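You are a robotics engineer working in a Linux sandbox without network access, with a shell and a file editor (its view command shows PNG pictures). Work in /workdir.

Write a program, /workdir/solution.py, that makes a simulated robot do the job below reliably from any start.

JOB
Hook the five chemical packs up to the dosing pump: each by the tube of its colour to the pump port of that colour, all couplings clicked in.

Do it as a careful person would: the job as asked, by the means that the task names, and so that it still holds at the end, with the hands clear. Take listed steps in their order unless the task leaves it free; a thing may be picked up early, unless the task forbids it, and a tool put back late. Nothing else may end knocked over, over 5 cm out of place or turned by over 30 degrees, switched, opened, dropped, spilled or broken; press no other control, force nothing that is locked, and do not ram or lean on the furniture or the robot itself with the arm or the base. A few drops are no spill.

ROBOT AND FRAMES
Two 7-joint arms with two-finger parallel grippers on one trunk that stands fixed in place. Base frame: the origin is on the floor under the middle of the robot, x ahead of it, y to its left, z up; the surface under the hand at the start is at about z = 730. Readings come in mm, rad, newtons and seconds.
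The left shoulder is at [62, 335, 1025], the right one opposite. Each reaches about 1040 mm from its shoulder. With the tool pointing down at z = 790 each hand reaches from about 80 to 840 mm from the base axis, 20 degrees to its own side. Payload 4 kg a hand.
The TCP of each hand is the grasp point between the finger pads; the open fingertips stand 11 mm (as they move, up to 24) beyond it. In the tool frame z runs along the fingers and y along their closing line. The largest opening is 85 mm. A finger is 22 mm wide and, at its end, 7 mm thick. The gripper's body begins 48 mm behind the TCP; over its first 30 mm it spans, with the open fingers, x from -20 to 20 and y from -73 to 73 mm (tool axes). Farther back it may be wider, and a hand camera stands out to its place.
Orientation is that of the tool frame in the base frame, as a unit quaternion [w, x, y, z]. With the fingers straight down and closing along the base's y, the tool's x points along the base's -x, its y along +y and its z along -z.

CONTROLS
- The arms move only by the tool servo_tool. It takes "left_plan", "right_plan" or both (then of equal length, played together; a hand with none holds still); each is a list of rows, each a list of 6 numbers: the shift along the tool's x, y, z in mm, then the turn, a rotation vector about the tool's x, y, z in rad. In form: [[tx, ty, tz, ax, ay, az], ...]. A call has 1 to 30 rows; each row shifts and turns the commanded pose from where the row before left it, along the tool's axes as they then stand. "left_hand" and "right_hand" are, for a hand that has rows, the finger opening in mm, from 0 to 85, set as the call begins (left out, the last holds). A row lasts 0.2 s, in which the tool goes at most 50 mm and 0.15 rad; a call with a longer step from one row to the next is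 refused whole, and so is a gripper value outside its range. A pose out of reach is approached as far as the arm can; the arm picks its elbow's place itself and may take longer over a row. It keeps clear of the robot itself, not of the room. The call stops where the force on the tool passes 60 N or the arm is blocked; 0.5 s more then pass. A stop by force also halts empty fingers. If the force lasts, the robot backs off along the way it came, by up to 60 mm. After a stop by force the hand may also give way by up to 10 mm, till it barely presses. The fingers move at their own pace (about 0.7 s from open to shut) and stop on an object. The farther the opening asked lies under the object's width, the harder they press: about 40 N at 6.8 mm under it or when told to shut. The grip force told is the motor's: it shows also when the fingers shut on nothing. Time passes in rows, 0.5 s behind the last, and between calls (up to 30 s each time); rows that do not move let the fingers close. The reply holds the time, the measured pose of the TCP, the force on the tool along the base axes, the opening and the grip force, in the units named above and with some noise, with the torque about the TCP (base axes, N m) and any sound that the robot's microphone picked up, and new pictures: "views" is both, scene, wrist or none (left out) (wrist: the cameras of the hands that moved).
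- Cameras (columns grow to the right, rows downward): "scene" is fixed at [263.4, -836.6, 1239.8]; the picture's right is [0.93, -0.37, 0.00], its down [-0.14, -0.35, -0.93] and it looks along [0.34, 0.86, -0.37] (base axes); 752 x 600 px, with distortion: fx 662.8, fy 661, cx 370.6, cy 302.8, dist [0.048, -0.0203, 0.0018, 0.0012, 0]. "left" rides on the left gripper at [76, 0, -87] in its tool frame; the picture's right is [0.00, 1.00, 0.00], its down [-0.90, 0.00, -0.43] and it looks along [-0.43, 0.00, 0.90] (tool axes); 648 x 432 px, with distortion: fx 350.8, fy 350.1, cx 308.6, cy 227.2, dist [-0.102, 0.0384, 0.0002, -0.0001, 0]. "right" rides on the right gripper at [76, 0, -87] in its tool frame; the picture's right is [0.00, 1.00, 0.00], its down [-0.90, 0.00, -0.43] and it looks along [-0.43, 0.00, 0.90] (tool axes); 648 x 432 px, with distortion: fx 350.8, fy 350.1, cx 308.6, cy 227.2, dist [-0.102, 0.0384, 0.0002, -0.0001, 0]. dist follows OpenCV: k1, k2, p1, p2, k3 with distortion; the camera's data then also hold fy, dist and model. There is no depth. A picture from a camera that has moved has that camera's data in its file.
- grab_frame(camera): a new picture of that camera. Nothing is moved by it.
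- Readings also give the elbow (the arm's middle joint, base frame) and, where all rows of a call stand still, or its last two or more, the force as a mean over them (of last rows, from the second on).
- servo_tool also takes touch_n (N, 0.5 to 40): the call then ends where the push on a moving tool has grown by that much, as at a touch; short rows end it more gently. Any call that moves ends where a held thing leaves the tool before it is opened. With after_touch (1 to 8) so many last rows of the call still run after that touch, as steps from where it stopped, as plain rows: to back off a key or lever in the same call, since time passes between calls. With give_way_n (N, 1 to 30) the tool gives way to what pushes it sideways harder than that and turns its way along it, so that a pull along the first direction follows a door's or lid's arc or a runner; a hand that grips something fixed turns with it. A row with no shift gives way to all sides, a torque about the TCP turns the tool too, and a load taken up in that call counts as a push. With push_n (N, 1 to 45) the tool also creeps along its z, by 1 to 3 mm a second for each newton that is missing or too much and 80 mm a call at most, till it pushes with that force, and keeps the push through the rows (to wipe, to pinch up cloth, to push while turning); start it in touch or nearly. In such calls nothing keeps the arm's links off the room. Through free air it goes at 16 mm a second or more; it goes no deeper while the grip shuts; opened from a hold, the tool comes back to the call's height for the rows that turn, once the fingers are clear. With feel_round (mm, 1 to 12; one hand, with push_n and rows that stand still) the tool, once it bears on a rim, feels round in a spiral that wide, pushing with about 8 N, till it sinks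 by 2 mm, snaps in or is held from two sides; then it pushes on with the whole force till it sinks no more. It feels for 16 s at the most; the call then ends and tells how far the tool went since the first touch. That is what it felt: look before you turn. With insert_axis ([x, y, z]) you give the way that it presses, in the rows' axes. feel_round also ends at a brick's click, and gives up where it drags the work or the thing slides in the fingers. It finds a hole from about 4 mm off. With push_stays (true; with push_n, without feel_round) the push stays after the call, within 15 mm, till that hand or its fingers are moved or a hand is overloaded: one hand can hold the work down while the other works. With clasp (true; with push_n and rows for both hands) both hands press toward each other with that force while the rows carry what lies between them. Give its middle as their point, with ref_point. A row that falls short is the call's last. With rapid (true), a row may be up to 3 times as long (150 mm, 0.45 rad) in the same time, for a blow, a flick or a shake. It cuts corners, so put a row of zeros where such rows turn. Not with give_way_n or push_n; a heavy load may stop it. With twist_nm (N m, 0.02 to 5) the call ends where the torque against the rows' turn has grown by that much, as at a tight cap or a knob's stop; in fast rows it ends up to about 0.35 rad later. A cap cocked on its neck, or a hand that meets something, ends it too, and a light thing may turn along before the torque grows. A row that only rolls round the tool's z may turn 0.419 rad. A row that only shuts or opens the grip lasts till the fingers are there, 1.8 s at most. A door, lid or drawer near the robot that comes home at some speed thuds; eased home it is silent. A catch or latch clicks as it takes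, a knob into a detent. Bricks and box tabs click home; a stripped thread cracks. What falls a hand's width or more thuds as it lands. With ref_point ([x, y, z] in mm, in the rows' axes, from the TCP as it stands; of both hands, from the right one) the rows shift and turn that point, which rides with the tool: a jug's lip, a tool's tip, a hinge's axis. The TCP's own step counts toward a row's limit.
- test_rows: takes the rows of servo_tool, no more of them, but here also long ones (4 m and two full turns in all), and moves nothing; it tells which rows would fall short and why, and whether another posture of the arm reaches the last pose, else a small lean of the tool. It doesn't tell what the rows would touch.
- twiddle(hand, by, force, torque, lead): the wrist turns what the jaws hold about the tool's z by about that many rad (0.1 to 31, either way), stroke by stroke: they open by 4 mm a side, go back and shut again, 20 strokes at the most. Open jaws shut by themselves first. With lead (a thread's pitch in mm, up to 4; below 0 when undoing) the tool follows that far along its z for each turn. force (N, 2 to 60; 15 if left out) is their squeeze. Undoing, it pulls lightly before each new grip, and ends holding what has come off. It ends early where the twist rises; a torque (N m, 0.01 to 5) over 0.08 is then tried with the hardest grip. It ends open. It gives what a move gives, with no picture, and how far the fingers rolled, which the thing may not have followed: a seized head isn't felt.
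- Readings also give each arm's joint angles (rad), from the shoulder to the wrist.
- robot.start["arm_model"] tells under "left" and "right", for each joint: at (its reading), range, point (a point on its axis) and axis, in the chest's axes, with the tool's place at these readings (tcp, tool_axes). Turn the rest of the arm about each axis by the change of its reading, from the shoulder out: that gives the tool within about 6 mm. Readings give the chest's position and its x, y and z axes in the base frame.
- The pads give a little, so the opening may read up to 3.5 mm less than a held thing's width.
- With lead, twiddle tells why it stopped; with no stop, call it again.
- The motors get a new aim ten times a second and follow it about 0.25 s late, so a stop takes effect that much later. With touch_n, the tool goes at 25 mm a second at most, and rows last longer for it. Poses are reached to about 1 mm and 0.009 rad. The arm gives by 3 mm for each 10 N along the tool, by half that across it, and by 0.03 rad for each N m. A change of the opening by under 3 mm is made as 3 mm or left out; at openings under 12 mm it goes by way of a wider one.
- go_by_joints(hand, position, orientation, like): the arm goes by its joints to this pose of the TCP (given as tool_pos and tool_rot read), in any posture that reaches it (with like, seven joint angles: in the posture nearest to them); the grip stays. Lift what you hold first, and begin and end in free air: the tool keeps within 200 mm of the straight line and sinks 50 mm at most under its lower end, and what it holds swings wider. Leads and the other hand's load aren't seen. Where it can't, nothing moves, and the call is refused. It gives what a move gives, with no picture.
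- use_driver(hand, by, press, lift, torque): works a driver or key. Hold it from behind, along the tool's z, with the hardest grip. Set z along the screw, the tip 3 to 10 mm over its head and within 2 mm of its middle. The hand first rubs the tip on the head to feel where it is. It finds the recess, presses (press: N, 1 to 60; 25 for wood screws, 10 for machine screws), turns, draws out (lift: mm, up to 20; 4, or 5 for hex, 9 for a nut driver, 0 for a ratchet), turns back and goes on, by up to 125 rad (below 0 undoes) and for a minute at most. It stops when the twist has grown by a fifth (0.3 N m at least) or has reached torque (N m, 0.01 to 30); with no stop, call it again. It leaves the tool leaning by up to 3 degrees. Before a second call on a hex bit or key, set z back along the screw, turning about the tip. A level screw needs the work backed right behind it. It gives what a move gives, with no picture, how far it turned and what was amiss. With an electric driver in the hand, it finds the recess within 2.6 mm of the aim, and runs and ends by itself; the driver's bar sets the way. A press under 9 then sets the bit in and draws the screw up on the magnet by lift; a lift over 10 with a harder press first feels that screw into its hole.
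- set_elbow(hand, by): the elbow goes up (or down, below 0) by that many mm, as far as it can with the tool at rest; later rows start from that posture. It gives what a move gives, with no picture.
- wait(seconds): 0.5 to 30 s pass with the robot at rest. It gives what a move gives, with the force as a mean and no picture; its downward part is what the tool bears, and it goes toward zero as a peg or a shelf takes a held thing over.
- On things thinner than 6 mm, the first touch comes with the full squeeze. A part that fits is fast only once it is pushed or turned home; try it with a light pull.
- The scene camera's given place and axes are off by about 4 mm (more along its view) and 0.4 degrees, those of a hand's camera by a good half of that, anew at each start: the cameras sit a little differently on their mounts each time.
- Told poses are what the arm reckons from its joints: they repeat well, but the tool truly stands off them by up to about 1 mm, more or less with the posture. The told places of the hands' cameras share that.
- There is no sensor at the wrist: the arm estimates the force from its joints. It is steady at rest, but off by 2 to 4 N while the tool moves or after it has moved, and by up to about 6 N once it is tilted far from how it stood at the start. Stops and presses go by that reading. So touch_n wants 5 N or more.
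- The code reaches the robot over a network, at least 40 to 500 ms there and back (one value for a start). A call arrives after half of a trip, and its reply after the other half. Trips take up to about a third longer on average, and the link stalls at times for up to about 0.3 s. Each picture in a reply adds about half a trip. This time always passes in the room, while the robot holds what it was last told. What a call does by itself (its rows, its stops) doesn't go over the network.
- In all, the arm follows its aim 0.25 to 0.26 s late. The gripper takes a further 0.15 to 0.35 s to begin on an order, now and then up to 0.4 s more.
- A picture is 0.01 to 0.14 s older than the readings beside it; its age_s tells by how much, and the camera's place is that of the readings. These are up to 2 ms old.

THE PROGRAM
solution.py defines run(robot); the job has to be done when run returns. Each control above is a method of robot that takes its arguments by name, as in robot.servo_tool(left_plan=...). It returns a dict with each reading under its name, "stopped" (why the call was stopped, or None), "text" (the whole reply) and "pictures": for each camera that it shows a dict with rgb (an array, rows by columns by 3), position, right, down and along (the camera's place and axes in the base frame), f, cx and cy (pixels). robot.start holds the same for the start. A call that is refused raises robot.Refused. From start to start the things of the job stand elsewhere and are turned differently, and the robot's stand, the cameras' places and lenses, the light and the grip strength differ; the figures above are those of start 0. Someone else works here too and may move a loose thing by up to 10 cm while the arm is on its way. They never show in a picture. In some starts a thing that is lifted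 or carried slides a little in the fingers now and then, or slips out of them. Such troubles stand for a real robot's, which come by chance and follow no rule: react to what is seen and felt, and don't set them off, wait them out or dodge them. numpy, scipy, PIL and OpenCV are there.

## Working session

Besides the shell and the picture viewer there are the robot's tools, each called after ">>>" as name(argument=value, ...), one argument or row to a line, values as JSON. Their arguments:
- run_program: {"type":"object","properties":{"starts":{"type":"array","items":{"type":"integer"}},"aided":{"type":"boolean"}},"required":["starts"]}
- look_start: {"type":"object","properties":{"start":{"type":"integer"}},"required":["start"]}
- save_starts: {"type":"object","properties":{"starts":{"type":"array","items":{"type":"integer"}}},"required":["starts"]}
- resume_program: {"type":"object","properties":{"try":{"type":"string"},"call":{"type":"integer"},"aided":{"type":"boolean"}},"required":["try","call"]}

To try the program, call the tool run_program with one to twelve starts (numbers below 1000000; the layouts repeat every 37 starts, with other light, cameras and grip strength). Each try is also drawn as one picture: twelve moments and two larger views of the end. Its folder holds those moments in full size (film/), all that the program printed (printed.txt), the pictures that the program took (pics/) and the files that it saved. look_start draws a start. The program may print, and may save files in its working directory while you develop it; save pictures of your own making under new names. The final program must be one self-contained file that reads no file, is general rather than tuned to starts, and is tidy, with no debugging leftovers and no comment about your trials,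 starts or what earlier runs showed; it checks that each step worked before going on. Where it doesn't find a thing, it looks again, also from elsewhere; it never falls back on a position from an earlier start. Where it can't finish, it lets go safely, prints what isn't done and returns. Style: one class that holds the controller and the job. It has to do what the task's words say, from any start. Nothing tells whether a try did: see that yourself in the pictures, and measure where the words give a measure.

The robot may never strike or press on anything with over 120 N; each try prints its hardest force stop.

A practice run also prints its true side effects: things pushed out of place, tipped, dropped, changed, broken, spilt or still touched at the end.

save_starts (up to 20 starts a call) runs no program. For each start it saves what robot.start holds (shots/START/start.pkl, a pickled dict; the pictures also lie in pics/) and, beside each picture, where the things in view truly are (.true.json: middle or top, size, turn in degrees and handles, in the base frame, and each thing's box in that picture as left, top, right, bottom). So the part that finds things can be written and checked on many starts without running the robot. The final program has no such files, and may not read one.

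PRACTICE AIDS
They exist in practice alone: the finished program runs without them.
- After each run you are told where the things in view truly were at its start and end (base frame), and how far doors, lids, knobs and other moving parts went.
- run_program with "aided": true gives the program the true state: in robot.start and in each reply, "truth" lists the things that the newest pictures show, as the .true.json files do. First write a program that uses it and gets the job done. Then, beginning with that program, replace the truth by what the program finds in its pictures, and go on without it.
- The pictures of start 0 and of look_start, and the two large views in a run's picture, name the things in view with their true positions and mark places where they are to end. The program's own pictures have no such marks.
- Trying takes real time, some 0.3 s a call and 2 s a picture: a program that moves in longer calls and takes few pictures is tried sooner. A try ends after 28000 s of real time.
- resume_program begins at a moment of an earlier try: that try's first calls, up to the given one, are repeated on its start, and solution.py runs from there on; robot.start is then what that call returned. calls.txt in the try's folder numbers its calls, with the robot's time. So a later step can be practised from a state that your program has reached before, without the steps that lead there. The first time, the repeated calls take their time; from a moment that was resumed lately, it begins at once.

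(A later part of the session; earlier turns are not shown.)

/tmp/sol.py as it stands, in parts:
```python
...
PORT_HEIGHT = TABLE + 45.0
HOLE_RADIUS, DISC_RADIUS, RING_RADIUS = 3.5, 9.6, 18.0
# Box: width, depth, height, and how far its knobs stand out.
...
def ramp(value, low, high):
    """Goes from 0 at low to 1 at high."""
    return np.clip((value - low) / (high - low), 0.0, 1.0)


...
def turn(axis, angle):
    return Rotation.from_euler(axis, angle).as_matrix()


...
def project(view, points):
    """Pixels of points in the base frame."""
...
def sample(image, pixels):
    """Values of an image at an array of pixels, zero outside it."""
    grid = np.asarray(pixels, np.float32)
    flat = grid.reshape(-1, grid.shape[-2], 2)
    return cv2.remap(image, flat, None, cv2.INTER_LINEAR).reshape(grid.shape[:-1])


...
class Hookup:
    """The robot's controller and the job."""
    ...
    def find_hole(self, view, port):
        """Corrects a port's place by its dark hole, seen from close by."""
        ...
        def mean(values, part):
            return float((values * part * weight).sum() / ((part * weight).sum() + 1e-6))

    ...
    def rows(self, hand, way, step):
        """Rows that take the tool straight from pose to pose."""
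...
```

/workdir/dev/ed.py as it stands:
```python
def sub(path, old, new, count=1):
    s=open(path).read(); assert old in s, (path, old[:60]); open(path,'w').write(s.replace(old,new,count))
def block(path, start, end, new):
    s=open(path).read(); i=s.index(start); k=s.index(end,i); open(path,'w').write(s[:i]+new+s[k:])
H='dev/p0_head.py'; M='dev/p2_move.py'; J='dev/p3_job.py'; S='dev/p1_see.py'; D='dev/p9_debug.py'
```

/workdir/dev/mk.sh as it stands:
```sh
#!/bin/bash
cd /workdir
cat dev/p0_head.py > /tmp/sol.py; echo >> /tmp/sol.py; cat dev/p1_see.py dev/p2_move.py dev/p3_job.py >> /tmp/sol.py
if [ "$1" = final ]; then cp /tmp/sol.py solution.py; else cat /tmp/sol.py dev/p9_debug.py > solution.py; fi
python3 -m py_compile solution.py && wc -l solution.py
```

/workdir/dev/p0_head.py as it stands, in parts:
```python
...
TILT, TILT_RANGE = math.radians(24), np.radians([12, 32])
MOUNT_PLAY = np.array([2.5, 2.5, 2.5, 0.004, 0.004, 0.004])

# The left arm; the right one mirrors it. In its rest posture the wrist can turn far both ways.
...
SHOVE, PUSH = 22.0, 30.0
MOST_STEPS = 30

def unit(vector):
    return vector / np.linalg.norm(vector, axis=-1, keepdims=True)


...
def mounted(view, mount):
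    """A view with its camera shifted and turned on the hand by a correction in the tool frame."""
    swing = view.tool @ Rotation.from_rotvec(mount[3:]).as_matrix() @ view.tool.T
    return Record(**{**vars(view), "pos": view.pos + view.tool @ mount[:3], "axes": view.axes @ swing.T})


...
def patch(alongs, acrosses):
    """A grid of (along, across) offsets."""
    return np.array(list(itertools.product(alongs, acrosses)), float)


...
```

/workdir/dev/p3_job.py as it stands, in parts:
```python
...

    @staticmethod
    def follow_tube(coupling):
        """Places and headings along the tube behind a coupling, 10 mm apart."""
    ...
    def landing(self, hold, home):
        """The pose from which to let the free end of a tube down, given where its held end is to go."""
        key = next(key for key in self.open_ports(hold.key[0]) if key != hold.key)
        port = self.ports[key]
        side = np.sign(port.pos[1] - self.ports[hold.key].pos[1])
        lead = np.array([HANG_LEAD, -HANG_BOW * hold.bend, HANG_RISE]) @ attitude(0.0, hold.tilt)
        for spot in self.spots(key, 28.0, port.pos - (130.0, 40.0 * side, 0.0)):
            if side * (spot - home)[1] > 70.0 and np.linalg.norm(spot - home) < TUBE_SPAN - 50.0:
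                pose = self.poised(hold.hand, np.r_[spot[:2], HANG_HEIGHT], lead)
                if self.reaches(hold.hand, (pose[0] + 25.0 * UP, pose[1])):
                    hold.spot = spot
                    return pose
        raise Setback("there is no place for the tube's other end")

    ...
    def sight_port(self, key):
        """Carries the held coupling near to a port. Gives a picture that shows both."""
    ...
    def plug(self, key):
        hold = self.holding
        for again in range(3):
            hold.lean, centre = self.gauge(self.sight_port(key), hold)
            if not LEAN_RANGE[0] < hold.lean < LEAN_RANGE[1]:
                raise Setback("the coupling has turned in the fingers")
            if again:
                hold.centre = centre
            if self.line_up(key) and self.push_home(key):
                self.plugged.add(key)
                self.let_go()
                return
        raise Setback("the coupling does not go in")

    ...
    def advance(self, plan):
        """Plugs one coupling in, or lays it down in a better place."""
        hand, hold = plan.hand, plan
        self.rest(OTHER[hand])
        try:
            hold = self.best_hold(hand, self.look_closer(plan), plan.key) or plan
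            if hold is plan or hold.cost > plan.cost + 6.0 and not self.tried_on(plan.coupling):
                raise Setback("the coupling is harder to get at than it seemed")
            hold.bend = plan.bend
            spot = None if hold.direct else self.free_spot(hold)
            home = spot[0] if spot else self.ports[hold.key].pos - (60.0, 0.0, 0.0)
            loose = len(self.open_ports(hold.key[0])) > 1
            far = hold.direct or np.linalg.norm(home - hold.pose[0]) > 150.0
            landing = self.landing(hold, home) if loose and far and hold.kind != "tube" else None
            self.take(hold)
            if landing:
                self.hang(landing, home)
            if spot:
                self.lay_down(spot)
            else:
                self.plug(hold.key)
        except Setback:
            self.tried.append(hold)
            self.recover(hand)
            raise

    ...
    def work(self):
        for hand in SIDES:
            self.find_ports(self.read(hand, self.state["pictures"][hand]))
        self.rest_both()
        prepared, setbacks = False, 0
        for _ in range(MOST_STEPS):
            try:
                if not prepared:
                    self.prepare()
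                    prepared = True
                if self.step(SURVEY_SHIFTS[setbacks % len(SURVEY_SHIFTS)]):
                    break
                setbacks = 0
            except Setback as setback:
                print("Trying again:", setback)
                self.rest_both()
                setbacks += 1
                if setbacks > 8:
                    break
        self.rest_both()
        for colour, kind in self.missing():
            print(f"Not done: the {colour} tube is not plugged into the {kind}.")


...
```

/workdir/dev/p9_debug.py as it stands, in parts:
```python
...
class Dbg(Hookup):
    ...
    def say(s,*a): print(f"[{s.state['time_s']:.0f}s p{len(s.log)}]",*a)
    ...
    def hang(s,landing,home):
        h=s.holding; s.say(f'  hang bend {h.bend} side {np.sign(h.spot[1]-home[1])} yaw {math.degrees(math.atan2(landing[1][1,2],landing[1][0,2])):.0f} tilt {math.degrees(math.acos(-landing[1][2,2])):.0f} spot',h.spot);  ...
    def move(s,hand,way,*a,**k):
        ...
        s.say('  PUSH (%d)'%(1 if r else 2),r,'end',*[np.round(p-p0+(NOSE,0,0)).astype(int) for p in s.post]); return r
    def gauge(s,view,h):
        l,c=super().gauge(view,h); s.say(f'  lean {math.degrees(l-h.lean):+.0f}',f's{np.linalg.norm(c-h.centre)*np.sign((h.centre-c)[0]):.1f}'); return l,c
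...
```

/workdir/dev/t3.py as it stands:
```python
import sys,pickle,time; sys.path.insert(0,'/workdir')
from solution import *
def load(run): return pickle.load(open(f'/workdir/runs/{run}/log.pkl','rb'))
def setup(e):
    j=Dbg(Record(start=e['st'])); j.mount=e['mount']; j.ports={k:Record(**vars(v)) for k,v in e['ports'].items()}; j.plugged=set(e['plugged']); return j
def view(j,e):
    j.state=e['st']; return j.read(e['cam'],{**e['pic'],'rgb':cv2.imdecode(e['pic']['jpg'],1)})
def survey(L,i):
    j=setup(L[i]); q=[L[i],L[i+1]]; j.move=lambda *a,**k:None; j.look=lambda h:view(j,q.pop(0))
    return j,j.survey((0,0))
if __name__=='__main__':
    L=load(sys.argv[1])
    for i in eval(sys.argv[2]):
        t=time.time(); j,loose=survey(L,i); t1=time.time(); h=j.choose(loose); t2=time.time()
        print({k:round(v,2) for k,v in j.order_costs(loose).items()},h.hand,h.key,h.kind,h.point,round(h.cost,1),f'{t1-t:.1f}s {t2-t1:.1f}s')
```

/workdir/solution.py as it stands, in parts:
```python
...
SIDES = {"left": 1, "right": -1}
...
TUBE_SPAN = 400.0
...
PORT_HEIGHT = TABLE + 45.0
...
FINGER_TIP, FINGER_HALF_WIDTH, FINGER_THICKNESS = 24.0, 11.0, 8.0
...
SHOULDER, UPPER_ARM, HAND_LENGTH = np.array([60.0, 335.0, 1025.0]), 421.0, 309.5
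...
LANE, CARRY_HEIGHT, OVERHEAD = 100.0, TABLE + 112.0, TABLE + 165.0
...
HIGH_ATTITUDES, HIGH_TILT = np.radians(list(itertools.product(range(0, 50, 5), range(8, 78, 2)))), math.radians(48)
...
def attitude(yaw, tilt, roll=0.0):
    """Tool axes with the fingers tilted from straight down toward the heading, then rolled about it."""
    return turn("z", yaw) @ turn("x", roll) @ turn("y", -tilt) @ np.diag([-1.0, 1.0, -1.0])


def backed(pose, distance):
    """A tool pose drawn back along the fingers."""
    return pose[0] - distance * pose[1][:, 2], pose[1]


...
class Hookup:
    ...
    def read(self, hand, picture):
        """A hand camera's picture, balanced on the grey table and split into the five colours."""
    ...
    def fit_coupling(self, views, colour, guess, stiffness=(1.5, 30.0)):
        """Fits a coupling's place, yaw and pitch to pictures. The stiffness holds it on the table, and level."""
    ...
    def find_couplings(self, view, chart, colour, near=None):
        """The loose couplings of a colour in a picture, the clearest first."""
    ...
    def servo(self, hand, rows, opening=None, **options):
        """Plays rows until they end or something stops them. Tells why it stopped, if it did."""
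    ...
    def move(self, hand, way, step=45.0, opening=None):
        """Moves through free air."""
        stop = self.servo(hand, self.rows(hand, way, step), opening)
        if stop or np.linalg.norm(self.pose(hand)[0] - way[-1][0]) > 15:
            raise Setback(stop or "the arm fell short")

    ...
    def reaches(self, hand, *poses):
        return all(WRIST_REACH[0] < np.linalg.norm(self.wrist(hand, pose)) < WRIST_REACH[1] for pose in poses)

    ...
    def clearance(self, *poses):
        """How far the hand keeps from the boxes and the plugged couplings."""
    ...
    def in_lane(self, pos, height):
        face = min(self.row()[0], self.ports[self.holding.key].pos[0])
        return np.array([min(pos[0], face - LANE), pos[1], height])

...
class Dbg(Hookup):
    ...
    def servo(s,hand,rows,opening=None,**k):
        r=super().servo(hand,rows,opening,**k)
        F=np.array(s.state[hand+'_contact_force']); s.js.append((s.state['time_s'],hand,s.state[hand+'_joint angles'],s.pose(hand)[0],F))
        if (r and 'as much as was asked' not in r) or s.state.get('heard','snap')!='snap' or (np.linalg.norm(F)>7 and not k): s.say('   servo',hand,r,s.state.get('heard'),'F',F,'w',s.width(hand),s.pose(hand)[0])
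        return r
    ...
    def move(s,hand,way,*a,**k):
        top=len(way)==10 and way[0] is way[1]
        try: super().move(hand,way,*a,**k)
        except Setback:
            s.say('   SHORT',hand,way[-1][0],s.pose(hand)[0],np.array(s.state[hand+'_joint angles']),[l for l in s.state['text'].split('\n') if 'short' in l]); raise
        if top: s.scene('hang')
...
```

```bash
cd /workdir && cat > dev/lat.py <<'E'
import sys,glob,re; sys.path.insert(0,'/workdir/dev')
from t3 import *
def boot_offset(view,hold):
    ys=np.arange(-9,9.01,0.25)
    axis=turn('y',hold.lean)@(-1.0,0,0); up=turn('y',hold.lean)@(0,0,-1.0)
    out=[]
    white=ramp(view.saturation,0.4,0.2)*view.value
    pts=np.array([[hold.centre+a*axis+3.0*up+(0,y,0) for y in ys] for a in (-15,-17,-19)])
    prof=sample(white,project(view,view.tcp+pts@view.tool.T)).mean(0)
    w=ramp(prof,0.35*prof.max(),0.7*prof.max())
    o1=w@ys/w.sum()
    pts=np.array([[hold.centre+a*axis+7.0*up+(0,y,0) for y in ys] for a in (-8,-4,0,4)])
    prof=sample(view.tints[hold.key[0]],project(view,view.tcp+pts@view.tool.T)).mean(0)
    o2=prof@ys/prof.sum()
    return o1,o2
if __name__=='__main__':
  for d in sorted(glob.glob('runs/02[46]_start*')):
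    L=load(d[5:]); rows={'left':[],'right':[]}
    for i,e in enumerate(L):
        if e['tag']!='line_up': continue
        j=setup(e); v=view(j,e); h=Record(**e['hold']); port=j.ports[h.key]; p0=port.pos.copy()
        j.yaw=0.0
        if not Hookup.find_hole(j,v,port): continue
        # true port: plugged coupling in a later picture
        tr=None
        for e2 in L[i+1:i+6]:
            if h.key in e2['plugged']:
                for t in e2['truth'] or []:
                    if t['name']==h.key[0]+' coupling' and abs(t['centre'][2]-775)<3 and abs(t['centre'][1]-port.pos[1])<10: tr=t['centre']
                if tr: break
        me=[t['centre'] for t in e['truth'] if t['name']==h.key[0]+' coupling' and np.linalg.norm(np.array(t['centre'])-v.tcp)<45]
        c=v.tcp+v.tool@h.centre
        s=boot_offset(v,h); vs=view(j,L[i-1]) if L[i-1]['tag']=='sight_port' else None
        s2=boot_offset(vs,h) if vs else (np.nan,np.nan)
        rows[e['cam']].append((*s,*s2,port.pos[1]-p0[1],(port.pos[1]-tr[1]) if tr else np.nan,(c[1]-me[0][1]) if me else np.nan))
    for k,r in rows.items():
        r=np.array(r); print(d[5:],k[0],len(r),'boot,body (line) boot,body (sight) | hole-sight, hole-true, tool-true'[:0],np.round(np.nanmean(r,0),1),'sd',np.round(np.nanstd(r,0),1))
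E
python3 dev/lat.py 2>&1 | grep -v Warn
```

```text
  r=np.array(r); print(d[5:],k[0],len(r),'boot,body (line) boot,body (sight) | hole-sight, hole-true, tool-true'[:0],np.round(np.nanmean(r,0),1),'sd',np.round(np.nanstd(r,0),1))
  var = nanvar(a, axis=axis, dtype=dtype, out=out, ddof=ddof,
024_start12 l 10  [-0.1  0.3  nan  nan -0.3  0.   0.2] sd [0.3 0.3 nan nan 0.4 1.4 0.4]
024_start12 r 10  [-0.4 -0.2  nan  nan  0.2  0.7 -0.4] sd [0.3 0.3 nan nan 0.4 2.4 0.2]
024_start15 l 8  [ 0.7  0.9  nan  nan -0.  -0.8 -0.2] sd [0.6 0.4 nan nan 0.6 2.5 0.4]
024_start15 r 12  [-0.1 -0.3  nan  nan -0.  -0.5 -0.3] sd [0.4 0.3 nan nan 0.4 0.2 0.3]
024_start16 l 8  [ 1.5  1.3  nan  nan  0.4  2.3 -0.4] sd [0.5 0.4 nan nan 1.8 2.9 0.3]
024_start16 r 12  [-1.2 -1.7  nan  nan  0.6 -2.6 -0.9] sd [2.  0.2 nan nan 0.8 3.  0.3]
024_start17 l 40  [-3.   0.6  nan  nan  0.2  0.8  0.3] sd [3.4 0.5 nan nan 1.9 0.6 0.5]
024_start17 r 10  [0.1 0.3 nan nan 0.2 1.9 0.8] sd [0.4 0.4 nan nan 0.3 0.4 0.4]
024_start18 l 6  [ 1.4  1.2  nan  nan  0.3  0.  -0.3] sd [0.5 0.3 nan nan 0.9 1.6 0.4]
024_start18 r 20  [ 0.2 -1.1  nan  nan  0.2 -1.   0.5] sd [2.7 0.4 nan nan 1.2 1.  0.3]
024_start19 l 7  [1.2 1.1 nan nan 0.1 1.7 0.9] sd [0.5 0.2 nan nan 0.4 0.6 0.2]
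024_start19 r 14  [-0.6 -0.8  nan  nan  0.  -0.4  0.5] sd [0.8 0.3 nan nan 0.5 0.4 0.3]
024_start20 l 12  [-0.5 -0.5  nan  nan  0.1 -1.4 -0.1] sd [0.3 0.3 nan nan 0.2 0.4 0.3]
024_start20 r 27  [-2.8  0.8  nan  nan  0.2  0.5 -0. ] sd [4.1 0.5 nan nan 1.1 0.5 0.5]
024_start21 l 8  [ 1.4  1.   nan  nan  0.   2.1 -0.6] sd [0.5 0.3 nan nan 0.5 3.4 0.4]
024_start21 r 14  [-1.2 -0.8  nan  nan -0.  -2.6 -1.1] sd [0.3 0.3 nan nan 1.1 1.1 0.3]
024_start22 l 18  [ 1.5 -0.3  nan  nan -0.1  0.1  0.4] sd [3.8 0.3 nan nan 0.5 0.6 0.3]
024_start22 r 12  [-0.9  0.   nan  nan -0.6  0.5 -0. ] sd [0.3 0.4 nan nan 1.6 1.8 0.6]
024_start23 l 8  [-0.   0.2  nan  nan  0.  -0.7 -0.9] sd [0.2 0.2 nan nan 0.3 1.1 0.3]
024_start23 r 12  [ 0.2 -0.1  nan  nan  0.2 -0.8 -0.9] sd [0.2 0.5 nan nan 0.2 1.2 0.4]
026_start24 l 3  [-2.3 -1.3 -1.9 -1.4 -1.  -1.   0.8] sd [0.2 0.5 0.1 0.2 0.2 0.1 0. ]
026_start24 r 7  [-0.   0.3  0.6  0.3  0.1  0.7  0.1] sd [0.3 0.6 0.3 0.2 0.3 0.4 0.3]
026_start25 l 7  [-0.2  0.6 -0.2  0.3  0.2  0.3  0.4] sd [0.1 0.5 0.2 0.2 0.4 0.1 0.2]
026_start25 r 4  [-0.5 -0.5 -0.1 -0.  -0.2 -0.4  0. ] sd [0.3 0.4 0.2 0.2 0.2 0.2 0.1]
026_start26 l 7  [-0.9 -0.  -0.7 -0.2 -0.  -0.3  0.4] sd [0.4 0.2 0.2 0.1 0.2 0.3 0.3]
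026_start26 r 3  [1.5 1.2 1.5 0.9 0.1 1.2 0.1] sd [0.4 0.3 0.1 0.1 0.2 0.5 0.2]
026_start27 l 4  [ 0.1  0.9  1.4  0.7 -0.2  1.9  0.7] sd [1.1 0.4 0.1 0.2 0.1 0.3 0.2]
026_start27 r 9  [-0.3 -0.3 -0.4 -0.3 -0.1 -1.1 -0.8] sd [0.1 0.4 0.2 0.2 0.1 0.1 0.3]
026_start28 l 5  [ 0.7  1.1  0.9  0.7  0.2  0.7 -0.3] sd [0.3 0.4 0.1 0.3 0.2 0.4 0.2]
026_start28 r 5  [-0.9 -1.  -1.2 -0.7  0.  -0.6  0. ] sd [0.7 0.2 0.2 0.2 0.2 0.1 0.3]
026_start29 l 6  [-1.6 -1.2 -1.5 -1.2  0.1 -1.8 -0.1] sd [0.2 0.3 0.3 0.2 0.1 0.3 0.3]
026_start29 r 5  [ 0.3  0.4  0.5  0.3 -0.   0.9  0.5] sd [0.2 0.4 0.1 0.3 0.2 0.4 0.3]
026_start30 l 20  [-3.5 -2.7 -3.7 -2.  -0.9 -2.7  0.2] sd [0.3 0.4 0.3 0.2 0.8 0.5 0.4]
026_start30 r 5  [ 0.6  0.7  0.9  0.9 -0.1  0.7  0.2] sd [0.4 0.4 0.2 0.1 0.2 0.3 0.5]
026_start31 l 4  [ 0.   0.   0.2 -0.1  0.3 -1.  -0.8] sd [0.1 0.2 0.2 0.1 0.4 0.3 0.2]
026_start31 r 6  [-0.3 -0.3 -0.2  0.2  0.1 -0.1  0.4] sd [0.5 0.4 0.1 0.1 0.2 0.1 0.3]
026_start32 l 5  [ 0.4  1.1  1.6  0.7  0.   1.5 -0.3] sd [1.3 0.3 0.3 0.1 0.1 0.4 0.3]
026_start32 r 5  [-0.1 -0.4 -0.4 -0.1 -0.1 -0.4  0.1] sd [0.4 0.6 0.1 0.1 0.2 0.5 0.4]
026_start33 l 4  [ 0.2  0.6  0.2  0.2  0.3  0.1 -0.3] sd [0.3 0.3 0.3 0.2 0.2 0.4 0.4]
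026_start33 r 7  [ 0.1 -0.3 -0.3 -0.1  0.4 -0.2  0.5] sd [0.5 0.5 0.2 0.2 0.3 0.2 0.4]
026_start34 l 5  [0.8 1.3 1.5 1.  0.1 1.9 0.6] sd [0.6 0.2 0.2 0.2 0.6 0.2 0.3]
026_start34 r 5  [-0.9 -1.  -1.2 -0.5  0.  -1.7 -0.1] sd [0.9 0.4 0.2 0.2 0.2 0.1 0.6]
026_start35 l 5  [-0.1 -0.5 -1.  -0.7  0.3 -1.   0.1] sd [0.7 0.1 0.2 0.1 0.1 0.2 0.3]
026_start35 r 5  [ 1.4  1.1  1.7  1.2  0.2  0.2 -1.1] sd [0.3 0.4 0.2 0.2 0.1 0.2 0.3]
```

```bash
cd /workdir && cat > dev/lat2.py <<'E'
import sys,glob,re; sys.path.insert(0,'/workdir/dev')
from t3 import *
def offs(view,hold):
    ys=np.arange(-12,12.01,0.25)
    R=turn('y',hold.lean)
    def prof(layer,alongs,above):
        pts=np.array([[hold.centre+R@(-a,y,-above) for y in ys] for a in alongs])
        return sample(layer,project(view,view.tcp+pts@view.tool.T)).mean(0)
    out=[]
    p=prof(ramp(view.saturation,0.4,0.2)*view.value,(-15,-17,-19),3.0); w=ramp(p,0.35*p.max(),0.7*p.max())*(abs(ys)<=9); out.append(w@ys/w.sum())
    own=view.tints[hold.key[0]]
    for al in ((-8,-4,0,4),(-4,0,4,8),(0,3,6,9)):
        p=prof(own,al,4.0); out.append(p@ys/p.sum())
    p=prof(own,(-4,0,4,8),4.0); w=ramp(p,0.2,0.5); out.append(w@ys/w.sum())
    p=prof(own,(-24,-26),0.0); out.append(p@ys/(p.sum()+1e-6))
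    p=prof(own+ramp(view.saturation,0.4,0.2)*ramp(view.value,0.9,1.2),range(-24,10,2),3.0); out.append(p@ys/p.sum())
    return out
rows=[]
for d in sorted(glob.glob('runs/026_start*')):
    L=load(d[5:])
    for i,e in enumerate(L):
        if e['tag']!='line_up' or L[i-1]['tag']!='sight_port': continue
        j=setup(e); v=view(j,e); h=Record(**e['hold']); port=j.ports[h.key]
        if not Hookup.find_hole(j,v,port): continue
        tr=None
        for e2 in L[i+1:i+6]:
            if h.key in e2['plugged']:
                for t in e2['truth'] or []:
                    if t['name']==h.key[0]+' coupling' and abs(t['centre'][2]-775)<3 and abs(t['centre'][1]-port.pos[1])<10: tr=t['centre']
                if tr: break
        me=[t['centre'] for t in e['truth'] if t['name']==h.key[0]+' coupling' and np.linalg.norm(np.array(t['centre'])-v.tcp)<45]
        c=v.tcp+v.tool@h.centre
        if not tr or not me: continue
        vs=view(j,L[i-1])
        rows.append(((port.pos[1]-tr[1])-(c[1]-me[0][1]),*offs(vs,Record(**L[i-1]['hold']))))
r=np.array(rows); print(len(r),'sd',r[:,0].std())
for k in range(1,r.shape[1]):
    s=(r[:,k]@r[:,0])/(r[:,k]@r[:,k]); res=r[:,0]-s*r[:,k]; print(k,'slope %.2f res sd %.2f max %.2f mean %.2f'%(s,res.std(),abs(res).max(),res.mean()))
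E
python3 dev/lat2.py 2>&1 | grep -v Warn
```

```text
125 sd 1.2202398414491968
1 slope 0.83 res sd 0.56 max 1.81 mean -0.08
2 slope 0.81 res sd 0.60 max 1.87 mean -0.12
3 slope 0.80 res sd 0.62 max 2.03 mean -0.15
4 slope 0.80 res sd 0.64 max 2.08 mean -0.16
5 slope 0.81 res sd 0.62 max 1.90 mean -0.14
6 slope 0.09 res sd 1.18 max 3.39 mean -0.22
7 slope 0.89 res sd 0.60 max 1.96 mean -0.17
```

```bash
cd /workdir && for f in runs/02[456]_start*/trace.txt; do grep -B2 "PUSH" $f | grep -A1 "touch 7" | sed "s|^|${f:5:11} |" | cut -c1-150; done | head -30; ls runs | tail -5; grep -c snap runs/026_start25/calls.txt; head -5 runs/026_start25/calls.txt | cut -c1-200
```

```text
026_start25 [760s p78]    touch 7.0 short [20.2  0.1 -3.9] F [-3.7, 0.0, -0.3]
026_start25 [762s p78]   PUSH (2) False end [-3  0 -3]
026_start31
026_start32
026_start33
026_start34
026_start35
0
1 6.0 s servo_tool
2 22.5 s go_by_joints
3 26.5 s servo_tool
4 41.8 s go_by_joints
5 43.6 s servo_tool
```

```bash
cd /workdir && mkdir -p dev/bak_026 && cp dev/p0_head.py dev/p1_see.py dev/p2_move.py dev/p3_job.py dev/p9_debug.py dev/bak_026/ && python3 - <<'E'
import sys; sys.path.insert(0,'dev')
from ed import *
sub(S,'''    @staticmethod
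    def gauge(view, hold):''','''    def true_up(self, view, hold):
        """Corrects a camera's mount until the held coupling shows midway between the fingers. Gives the view anew."""
        top = patch((8, 4, 0, -4), np.arange(-12.0, 12.1, 0.25))
        points = hold.centre + np.c_[top, np.full(len(top), -4.0)] @ turn("y", hold.lean).T
        seen = sample(view.tints[hold.key[0]], project(view, view.tcp + points @ view.tool.T))
        sight = hold.centre - (view.pos - view.tcp) @ view.tool
        swing = seen @ top[:, 1] / (seen.sum() + 10.0) / (TRUE_RANGE - np.linalg.norm(sight))
        correction = swing * np.r_[0.0, -TRUE_RANGE, 0.0, np.cross(unit(sight), (0.0, 1.0, 0.0))]
        self.mount[hold.hand] = self.mount[hold.hand] + correction
        return mounted(view, correction)

    @staticmethod
    def gauge(view, hold):''')
sub(H,'''MOUNT_PLAY = np.array([2.5, 2.5, 2.5, 0.004, 0.004, 0.004])
''','''# How far a camera may sit off on its mount, and the distance at which the views of the row fix it best.
MOUNT_PLAY, TRUE_RANGE = np.array([2.5, 2.5, 2.5, 0.004, 0.004, 0.004]), 350.0
''')
sub(H,'MOST_STEPS = 30','MOST_STEPS, MOST_SETBACKS = 45, 10')
sub(J,'if setbacks > 8:','if setbacks >= MOST_SETBACKS:')
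sub(J,'self.gauge(self.sight_port(key), hold)','self.gauge(self.true_up(self.sight_port(key), hold), hold)')
sub(J,'''                    hold.spot = spot
''','')
sub(J,'''        except Setback:
            self.tried.append(hold)''','''        except (Setback, self.robot.Refused):
            self.tried.append(hold)''')
sub(J,'except Setback as setback:','except (Setback, self.robot.Refused) as setback:')
sub(D,''' side {np.sign(h.spot[1]-home[1])}''','')
sub(D,''' spot',h.spot)''',''' at',landing[0])''')
sub(D,'''    def gauge(s,view,h):''','''    def true_up(s,view,h):
        m=s.mount[h.hand][1]; v=super().true_up(view,h); s.say(f'  true {s.mount[h.hand][1]-m:+.1f}'); return v
    def gauge(s,view,h):''')
E
dev/mk.sh && cat > /tmp/t.py <<'E'
import sys,glob; sys.path.insert(0,'/workdir/dev')
from t3 import *
res=[]
for d in sorted(glob.glob('runs/026_start*')):
    L=load(d[5:]); out=[]
    for i,e in enumerate(L):
        if e['tag']!='line_up' or L[i-1]['tag']!='sight_port': continue
        j=setup(L[i-1]); j.mount={k:v.copy() for k,v in j.mount.items()}; h=Record(**L[i-1]['hold']); v=view(j,L[i-1])
        l0,_=Hookup.gauge(v,h)
        v=Hookup.true_up(j,v,h); m1=j.mount[h.hand].copy(); l1,_=Hookup.gauge(v,h)
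        Hookup.true_up(j,v,h); again=j.mount[h.hand][1]-m1[1]; j.mount[h.hand]=m1
        port=Record(**vars(e['ports'][h.key])); v=view(j,e)
        if not Hookup.find_hole(j,v,port): print('no hole',d,i); continue
        tr=None
        for e2 in L[i+1:i+6]:
            if h.key in e2['plugged']:
                for t in e2['truth'] or []:
                    if t['name']==h.key[0]+' coupling' and abs(t['centre'][2]-775)<3 and abs(t['centre'][1]-port.pos[1])<10: tr=t['centre']
                if tr: break
        me=[t for t in e['truth'] if t['name']==h.key[0]+' coupling' and np.linalg.norm(np.array(t['centre'])-v.tcp)<45]
        c=v.tcp+v.tool@Record(**e['hold']).centre
        if not tr or not me: continue
        res.append(((port.pos[1]-tr[1])-(c[1]-me[0]['centre'][1]),again,np.degrees(l1-l0)))
        if '30' in d and h.hand=='left': print(i,np.round(res[-1],1),np.degrees([l0-h.lean,l1-h.lean]).round())
r=np.array(res); print(r.mean(0),r.std(0),abs(r).max(0))
E
python3 /tmp/t.py
```

```text
1337 solution.py
16 [-0.5  0.5  0.2] [-3. -3.]
32 [-0.1  0.8  0.5] [-10. -10.]
35 [-0.   0.5 -1.5] [2. 1.]
77 [-1.   0.6  1.3] [-5. -3.]
79 [-0.3  0.6  0.5] [1. 1.]
105 [0.1 0.4 2. ] [-2. -0.]
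156 [-0.2  0.8  0.3] [-1. -1.]
[-0.1  0.   0.2] [0.6 0.1 0.5] [1.9 0.8 2. ]
```

```bash
cd /workdir && dev/mk.sh final && python3 - <<'E'
import ast,re,collections
src=open('solution.py').read(); t=ast.parse(src)
names=collections.Counter()
for n in ast.walk(t):
    if isinstance(n,ast.Name) and isinstance(n.ctx,ast.Load): names[n.id]+=1
    if isinstance(n,ast.Attribute) and isinstance(n.ctx,ast.Load): names[n.attr]+=1
for n in ast.walk(t):
    if isinstance(n,ast.FunctionDef) and not names[n.name]: print('unused def',n.name)
    if isinstance(n,ast.Name) and isinstance(n.ctx,ast.Store) and not names[n.id] and n.id!='_': print('unused name',n.id,n.lineno)
    if isinstance(n,ast.Attribute) and isinstance(n.ctx,ast.Store) and not names[n.attr]: print('unused attr',n.attr,n.lineno)
    if isinstance(n,ast.FunctionDef):
        loads={m.id for m in ast.walk(n) if isinstance(m,ast.Name) and isinstance(m.ctx,ast.Load)}
        for m in ast.walk(n):
            if isinstance(m,ast.Name) and isinstance(m.ctx,ast.Store) and m.id not in loads and m.id!='_': print('local unused',n.name,m.id)
        for a in n.args.args:
            if a.arg not in loads: print('arg unused',n.name,a.arg)
print(max(len(l) for l in src.split('\n')), sum(len(l)>120 for l in src.split('\n')))
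print([i for i,l in enumerate(src.split('\n')) if l=='' and src.split('\n')[i-1]==''])
E
grep -n "open(\|pickle\|truth\|print(" solution.py
```

```text
1256 solution.py
unused def run
unused def __init__
unused name HOLE_RADIUS 38
129 14
[85, 89, 93, 98, 102, 106, 111, 116, 122, 135, 142, 148, 155, 160, 167, 175, 180, 189, 194, 200, 205, 210, 214, 233, 552, 1253]
605:                print("The arm keeps its posture:", refusal)
1245:                print("Trying again:", setback)
1252:            print(f"Not done: the {colour} tube is not plugged into the {kind}.")
```

```bash
cd /workdir && python3 - <<'E'
import sys; sys.path.insert(0,'dev')
from ed import *
sub(H,'HOLE_RADIUS, DISC_RADIUS, RING_RADIUS = 3.5, 9.6, 18.0','DISC_RADIUS, RING_RADIUS = 9.6, 18.0')
s=open(S).read().rstrip('\n')+'\n'; open(S,'w').write(s)
E
head -3 dev/p1_see.py | cat -A | cut -c1-60; head -3 dev/p2_move.py | cat -A | cut -c1-60; tail -3 dev/p0_head.py | cat -A | cut -c1-60; sed -i 's/^cat dev\/p0_head.py > \/tmp\/sol.py; echo >> \/tmp\/sol.py;/cat dev\/p0_head.py > \/tmp\/sol.py;/' dev/mk.sh; dev/mk.sh final; sed -n 228,236p solution.py; sed -n 546,554p solution.py; awk 'length>120{print NR": "$0}' solution.py
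```

```text
    # ------------------------------------------------------
$
    def pose(self, hand):$
$
    # ------------------------------------------------------
$
        self.grid = np.dstack([MAP_CORNER[0] + rows * CELL, 
                               np.full(MAP_SHAPE, TABLE + 5.
$
1254 solution.py
        self.heard = ""
        self.bare, self.tints = None, None
        rows, columns = np.indices(MAP_SHAPE)
        self.grid = np.dstack([MAP_CORNER[0] + rows * CELL, MAP_CORNER[1] + columns * CELL,
                               np.full(MAP_SHAPE, TABLE + 5.0)])

    # ------------------------------------------------------------------ pictures

    def pose(self, hand):
            coupling.boot = coupling.centre - 17.0 * heading(coupling.yaw)
            if all(np.linalg.norm(coupling.centre - other.centre) > 13 and np.linalg.norm(coupling.boot - other.boot) > 9
                   for other in kept):
                kept.append(coupling)
        return kept

    # ------------------------------------------------------------------ moving

    def servo(self, hand, rows, opening=None, **options):
339:         return key if key not in self.ports or self.ports[key].distance > np.linalg.norm(pos - view.pos) + 100.0 else None
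460:             closer = self.fit_coupling(views, coupling.colour, np.r_[closer.centre, closer.yaw, closer.pitch], (15.0, 2.0))
499:         nose, shoulder, tail = ((mark @ across / (1 + mark @ sight / (sight @ sight)))[:, None] + shifts for mark in marks)
500:         terms = ((ending, nose), (colouring, shoulder), (-colouring, tail), (-foreign, nose - 1.5), (foreign, nose - 5.0))
547:             if all(np.linalg.norm(coupling.centre - other.centre) > 13 and np.linalg.norm(coupling.boot - other.boot) > 9
647:             return (2.0 * max(0.0, math.hypot(x, y, z) - 660.0) + max(0.0, 350.0 - math.hypot(x, y, max(0.0, z - UPPER_ARM)))
660:             for low, high in (((0, -width / 2, -top), (depth, width / 2, top)), ((-knobs, -width / 2, 40), (0, width / 2, 90))):
679:         self.move(hand, [backed((np.array([face, middle + SIDES[hand] * aside, PORT_HEIGHT]), axes), distance)], opening=85)
737:                 found = [each for view, chart in zip(views, charts) for each in self.find_couplings(view, chart, colour)]
831:         return self.reaches(hand, *((port.pos + shift - FINGER_TIP * axes[:, 2], axes) for shift in ((10, 0, 0), (-90, 0, 50))))
876:         spared = {(first, later): np.array([1.0 - self.burial(first, end) for end in tubes[later]]) for first, later in pairs}
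915:         spots = np.array([(face - back, middle + aside, LYING) for back in range(90, 280, 10) for aside in range(-360, 430, 10)])
935:                     and self.clearance(pose) > 15.0 and all(np.linalg.norm(spot - anchor) < TUBE_SPAN for anchor in anchors)):
1094:             self.servo(hold.hand, self.rows(hold.hand, [(self.in_lane(pos, CARRY_HEIGHT), attitude(0.0, hold.tilt))], 25.0))
```

```bash
cd /workdir && cp solution.py /tmp/before.py && python3 - <<'E'
import sys; sys.path.insert(0,'dev')
from ed import *
sub(S,'''        return key if key not in self.ports or self.ports[key].distance > np.linalg.norm(pos - view.pos) + 100.0 else None
''','''        rival = self.ports.get(key)
        return key if not rival or rival.distance > np.linalg.norm(pos - view.pos) + 100.0 else None
''')
sub(S,'''            closer = self.fit_coupling(views, coupling.colour, np.r_[closer.centre, closer.yaw, closer.pitch], (15.0, 2.0))
''','''            guess = np.r_[closer.centre, closer.yaw, closer.pitch]
            closer = self.fit_coupling(views, coupling.colour, guess, (15.0, 2.0))
''')
sub(S,'''((mark @ across / (1 + mark @ sight / (sight @ sight)))[:, None] + shifts for mark in marks)
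        terms = ((ending, nose), (colouring, shoulder), (-colouring, tail), (-foreign, nose - 1.5), (foreign, nose - 5.0))
''','''((mark @ across / (1 + mark @ sight / (sight @ sight)))[:, None] + shifts
                                for mark in marks)
        terms = ((ending, nose), (colouring, shoulder), (-colouring, tail),
                 (-foreign, nose - 1.5), (foreign, nose - 5.0))
''')
sub(S,'''            if all(np.linalg.norm(coupling.centre - other.centre) > 13 and np.linalg.norm(coupling.boot - other.boot) > 9
                   for other in kept):
''','''            if all(np.linalg.norm(coupling.centre - other.centre) > 13
                   and np.linalg.norm(coupling.boot - other.boot) > 9 for other in kept):
''')
sub(M,'''            return (2.0 * max(0.0, math.hypot(x, y, z) - 660.0) + max(0.0, 350.0 - math.hypot(x, y, max(0.0, z - UPPER_ARM)))
                    + 30.0 * choice[1] + 17.0 * abs(choice[2] - HIGH_TILT))
''','''            stretched = max(0.0, math.hypot(x, y, z) - 660.0)
            upright = max(0.0, 350.0 - math.hypot(x, y, max(0.0, z - UPPER_ARM)))
            return 2.0 * stretched + upright + 30.0 * choice[1] + 17.0 * abs(choice[2] - HIGH_TILT)
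''')
sub(M,'''            for low, high in (((0, -width / 2, -top), (depth, width / 2, top)), ((-knobs, -width / 2, 40), (0, width / 2, 90))):
''','''            for low, high in (((0, -width / 2, -top), (depth, width / 2, top)),
                              ((-knobs, -width / 2, 40), (0, width / 2, 90))):
''')
sub(J,'''        self.move(hand, [backed((np.array([face, middle + SIDES[hand] * aside, PORT_HEIGHT]), axes), distance)], opening=85)
''','''        target = np.array([face, middle + SIDES[hand] * aside, PORT_HEIGHT])
        self.move(hand, [backed((target, axes), distance)], opening=85)
''')
sub(J,'''                found = [each for view, chart in zip(views, charts) for each in self.find_couplings(view, chart, colour)]
''','''                found = [each for view, chart in zip(views, charts)
                         for each in self.find_couplings(view, chart, colour)]
''')
sub(J,'''        return self.reaches(hand, *((port.pos + shift - FINGER_TIP * axes[:, 2], axes) for shift in ((10, 0, 0), (-90, 0, 50))))
''','''        poses = [backed((port.pos + shift, axes), FINGER_TIP) for shift in ((10, 0, 0), (-90, 0, 50))]
        return self.reaches(hand, *poses)
''')
sub(J,'''for end in tubes[later]]) for first, later in pairs}
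''','''for end in tubes[later]])
                  for first, later in pairs}
''')
sub(J,'''LYING) for back in range(90, 280, 10) for aside in range(-360, 430, 10)])
''','''LYING)
                          for back in range(90, 280, 10) for aside in range(-360, 430, 10)])
''')
sub(J,'''self.clearance(pose) > 15.0 and all(np.linalg.norm(spot - anchor) < TUBE_SPAN for anchor in anchors)):
''','''self.clearance(pose) > 15.0
                    and all(np.linalg.norm(spot - anchor) < TUBE_SPAN for anchor in anchors)):
''')
sub(J,'''            self.servo(hold.hand, self.rows(hold.hand, [(self.in_lane(pos, CARRY_HEIGHT), attitude(0.0, hold.tilt))], 25.0))
''','''            lower = self.in_lane(pos, CARRY_HEIGHT), attitude(0.0, hold.tilt)
            self.servo(hold.hand, self.rows(hold.hand, [lower], 25.0))
''')
E
dev/mk.sh final; awk 'length>120{print NR": "$0}' solution.py; cp solution.py dev/final_v1.py
```

```text
1267 solution.py
```

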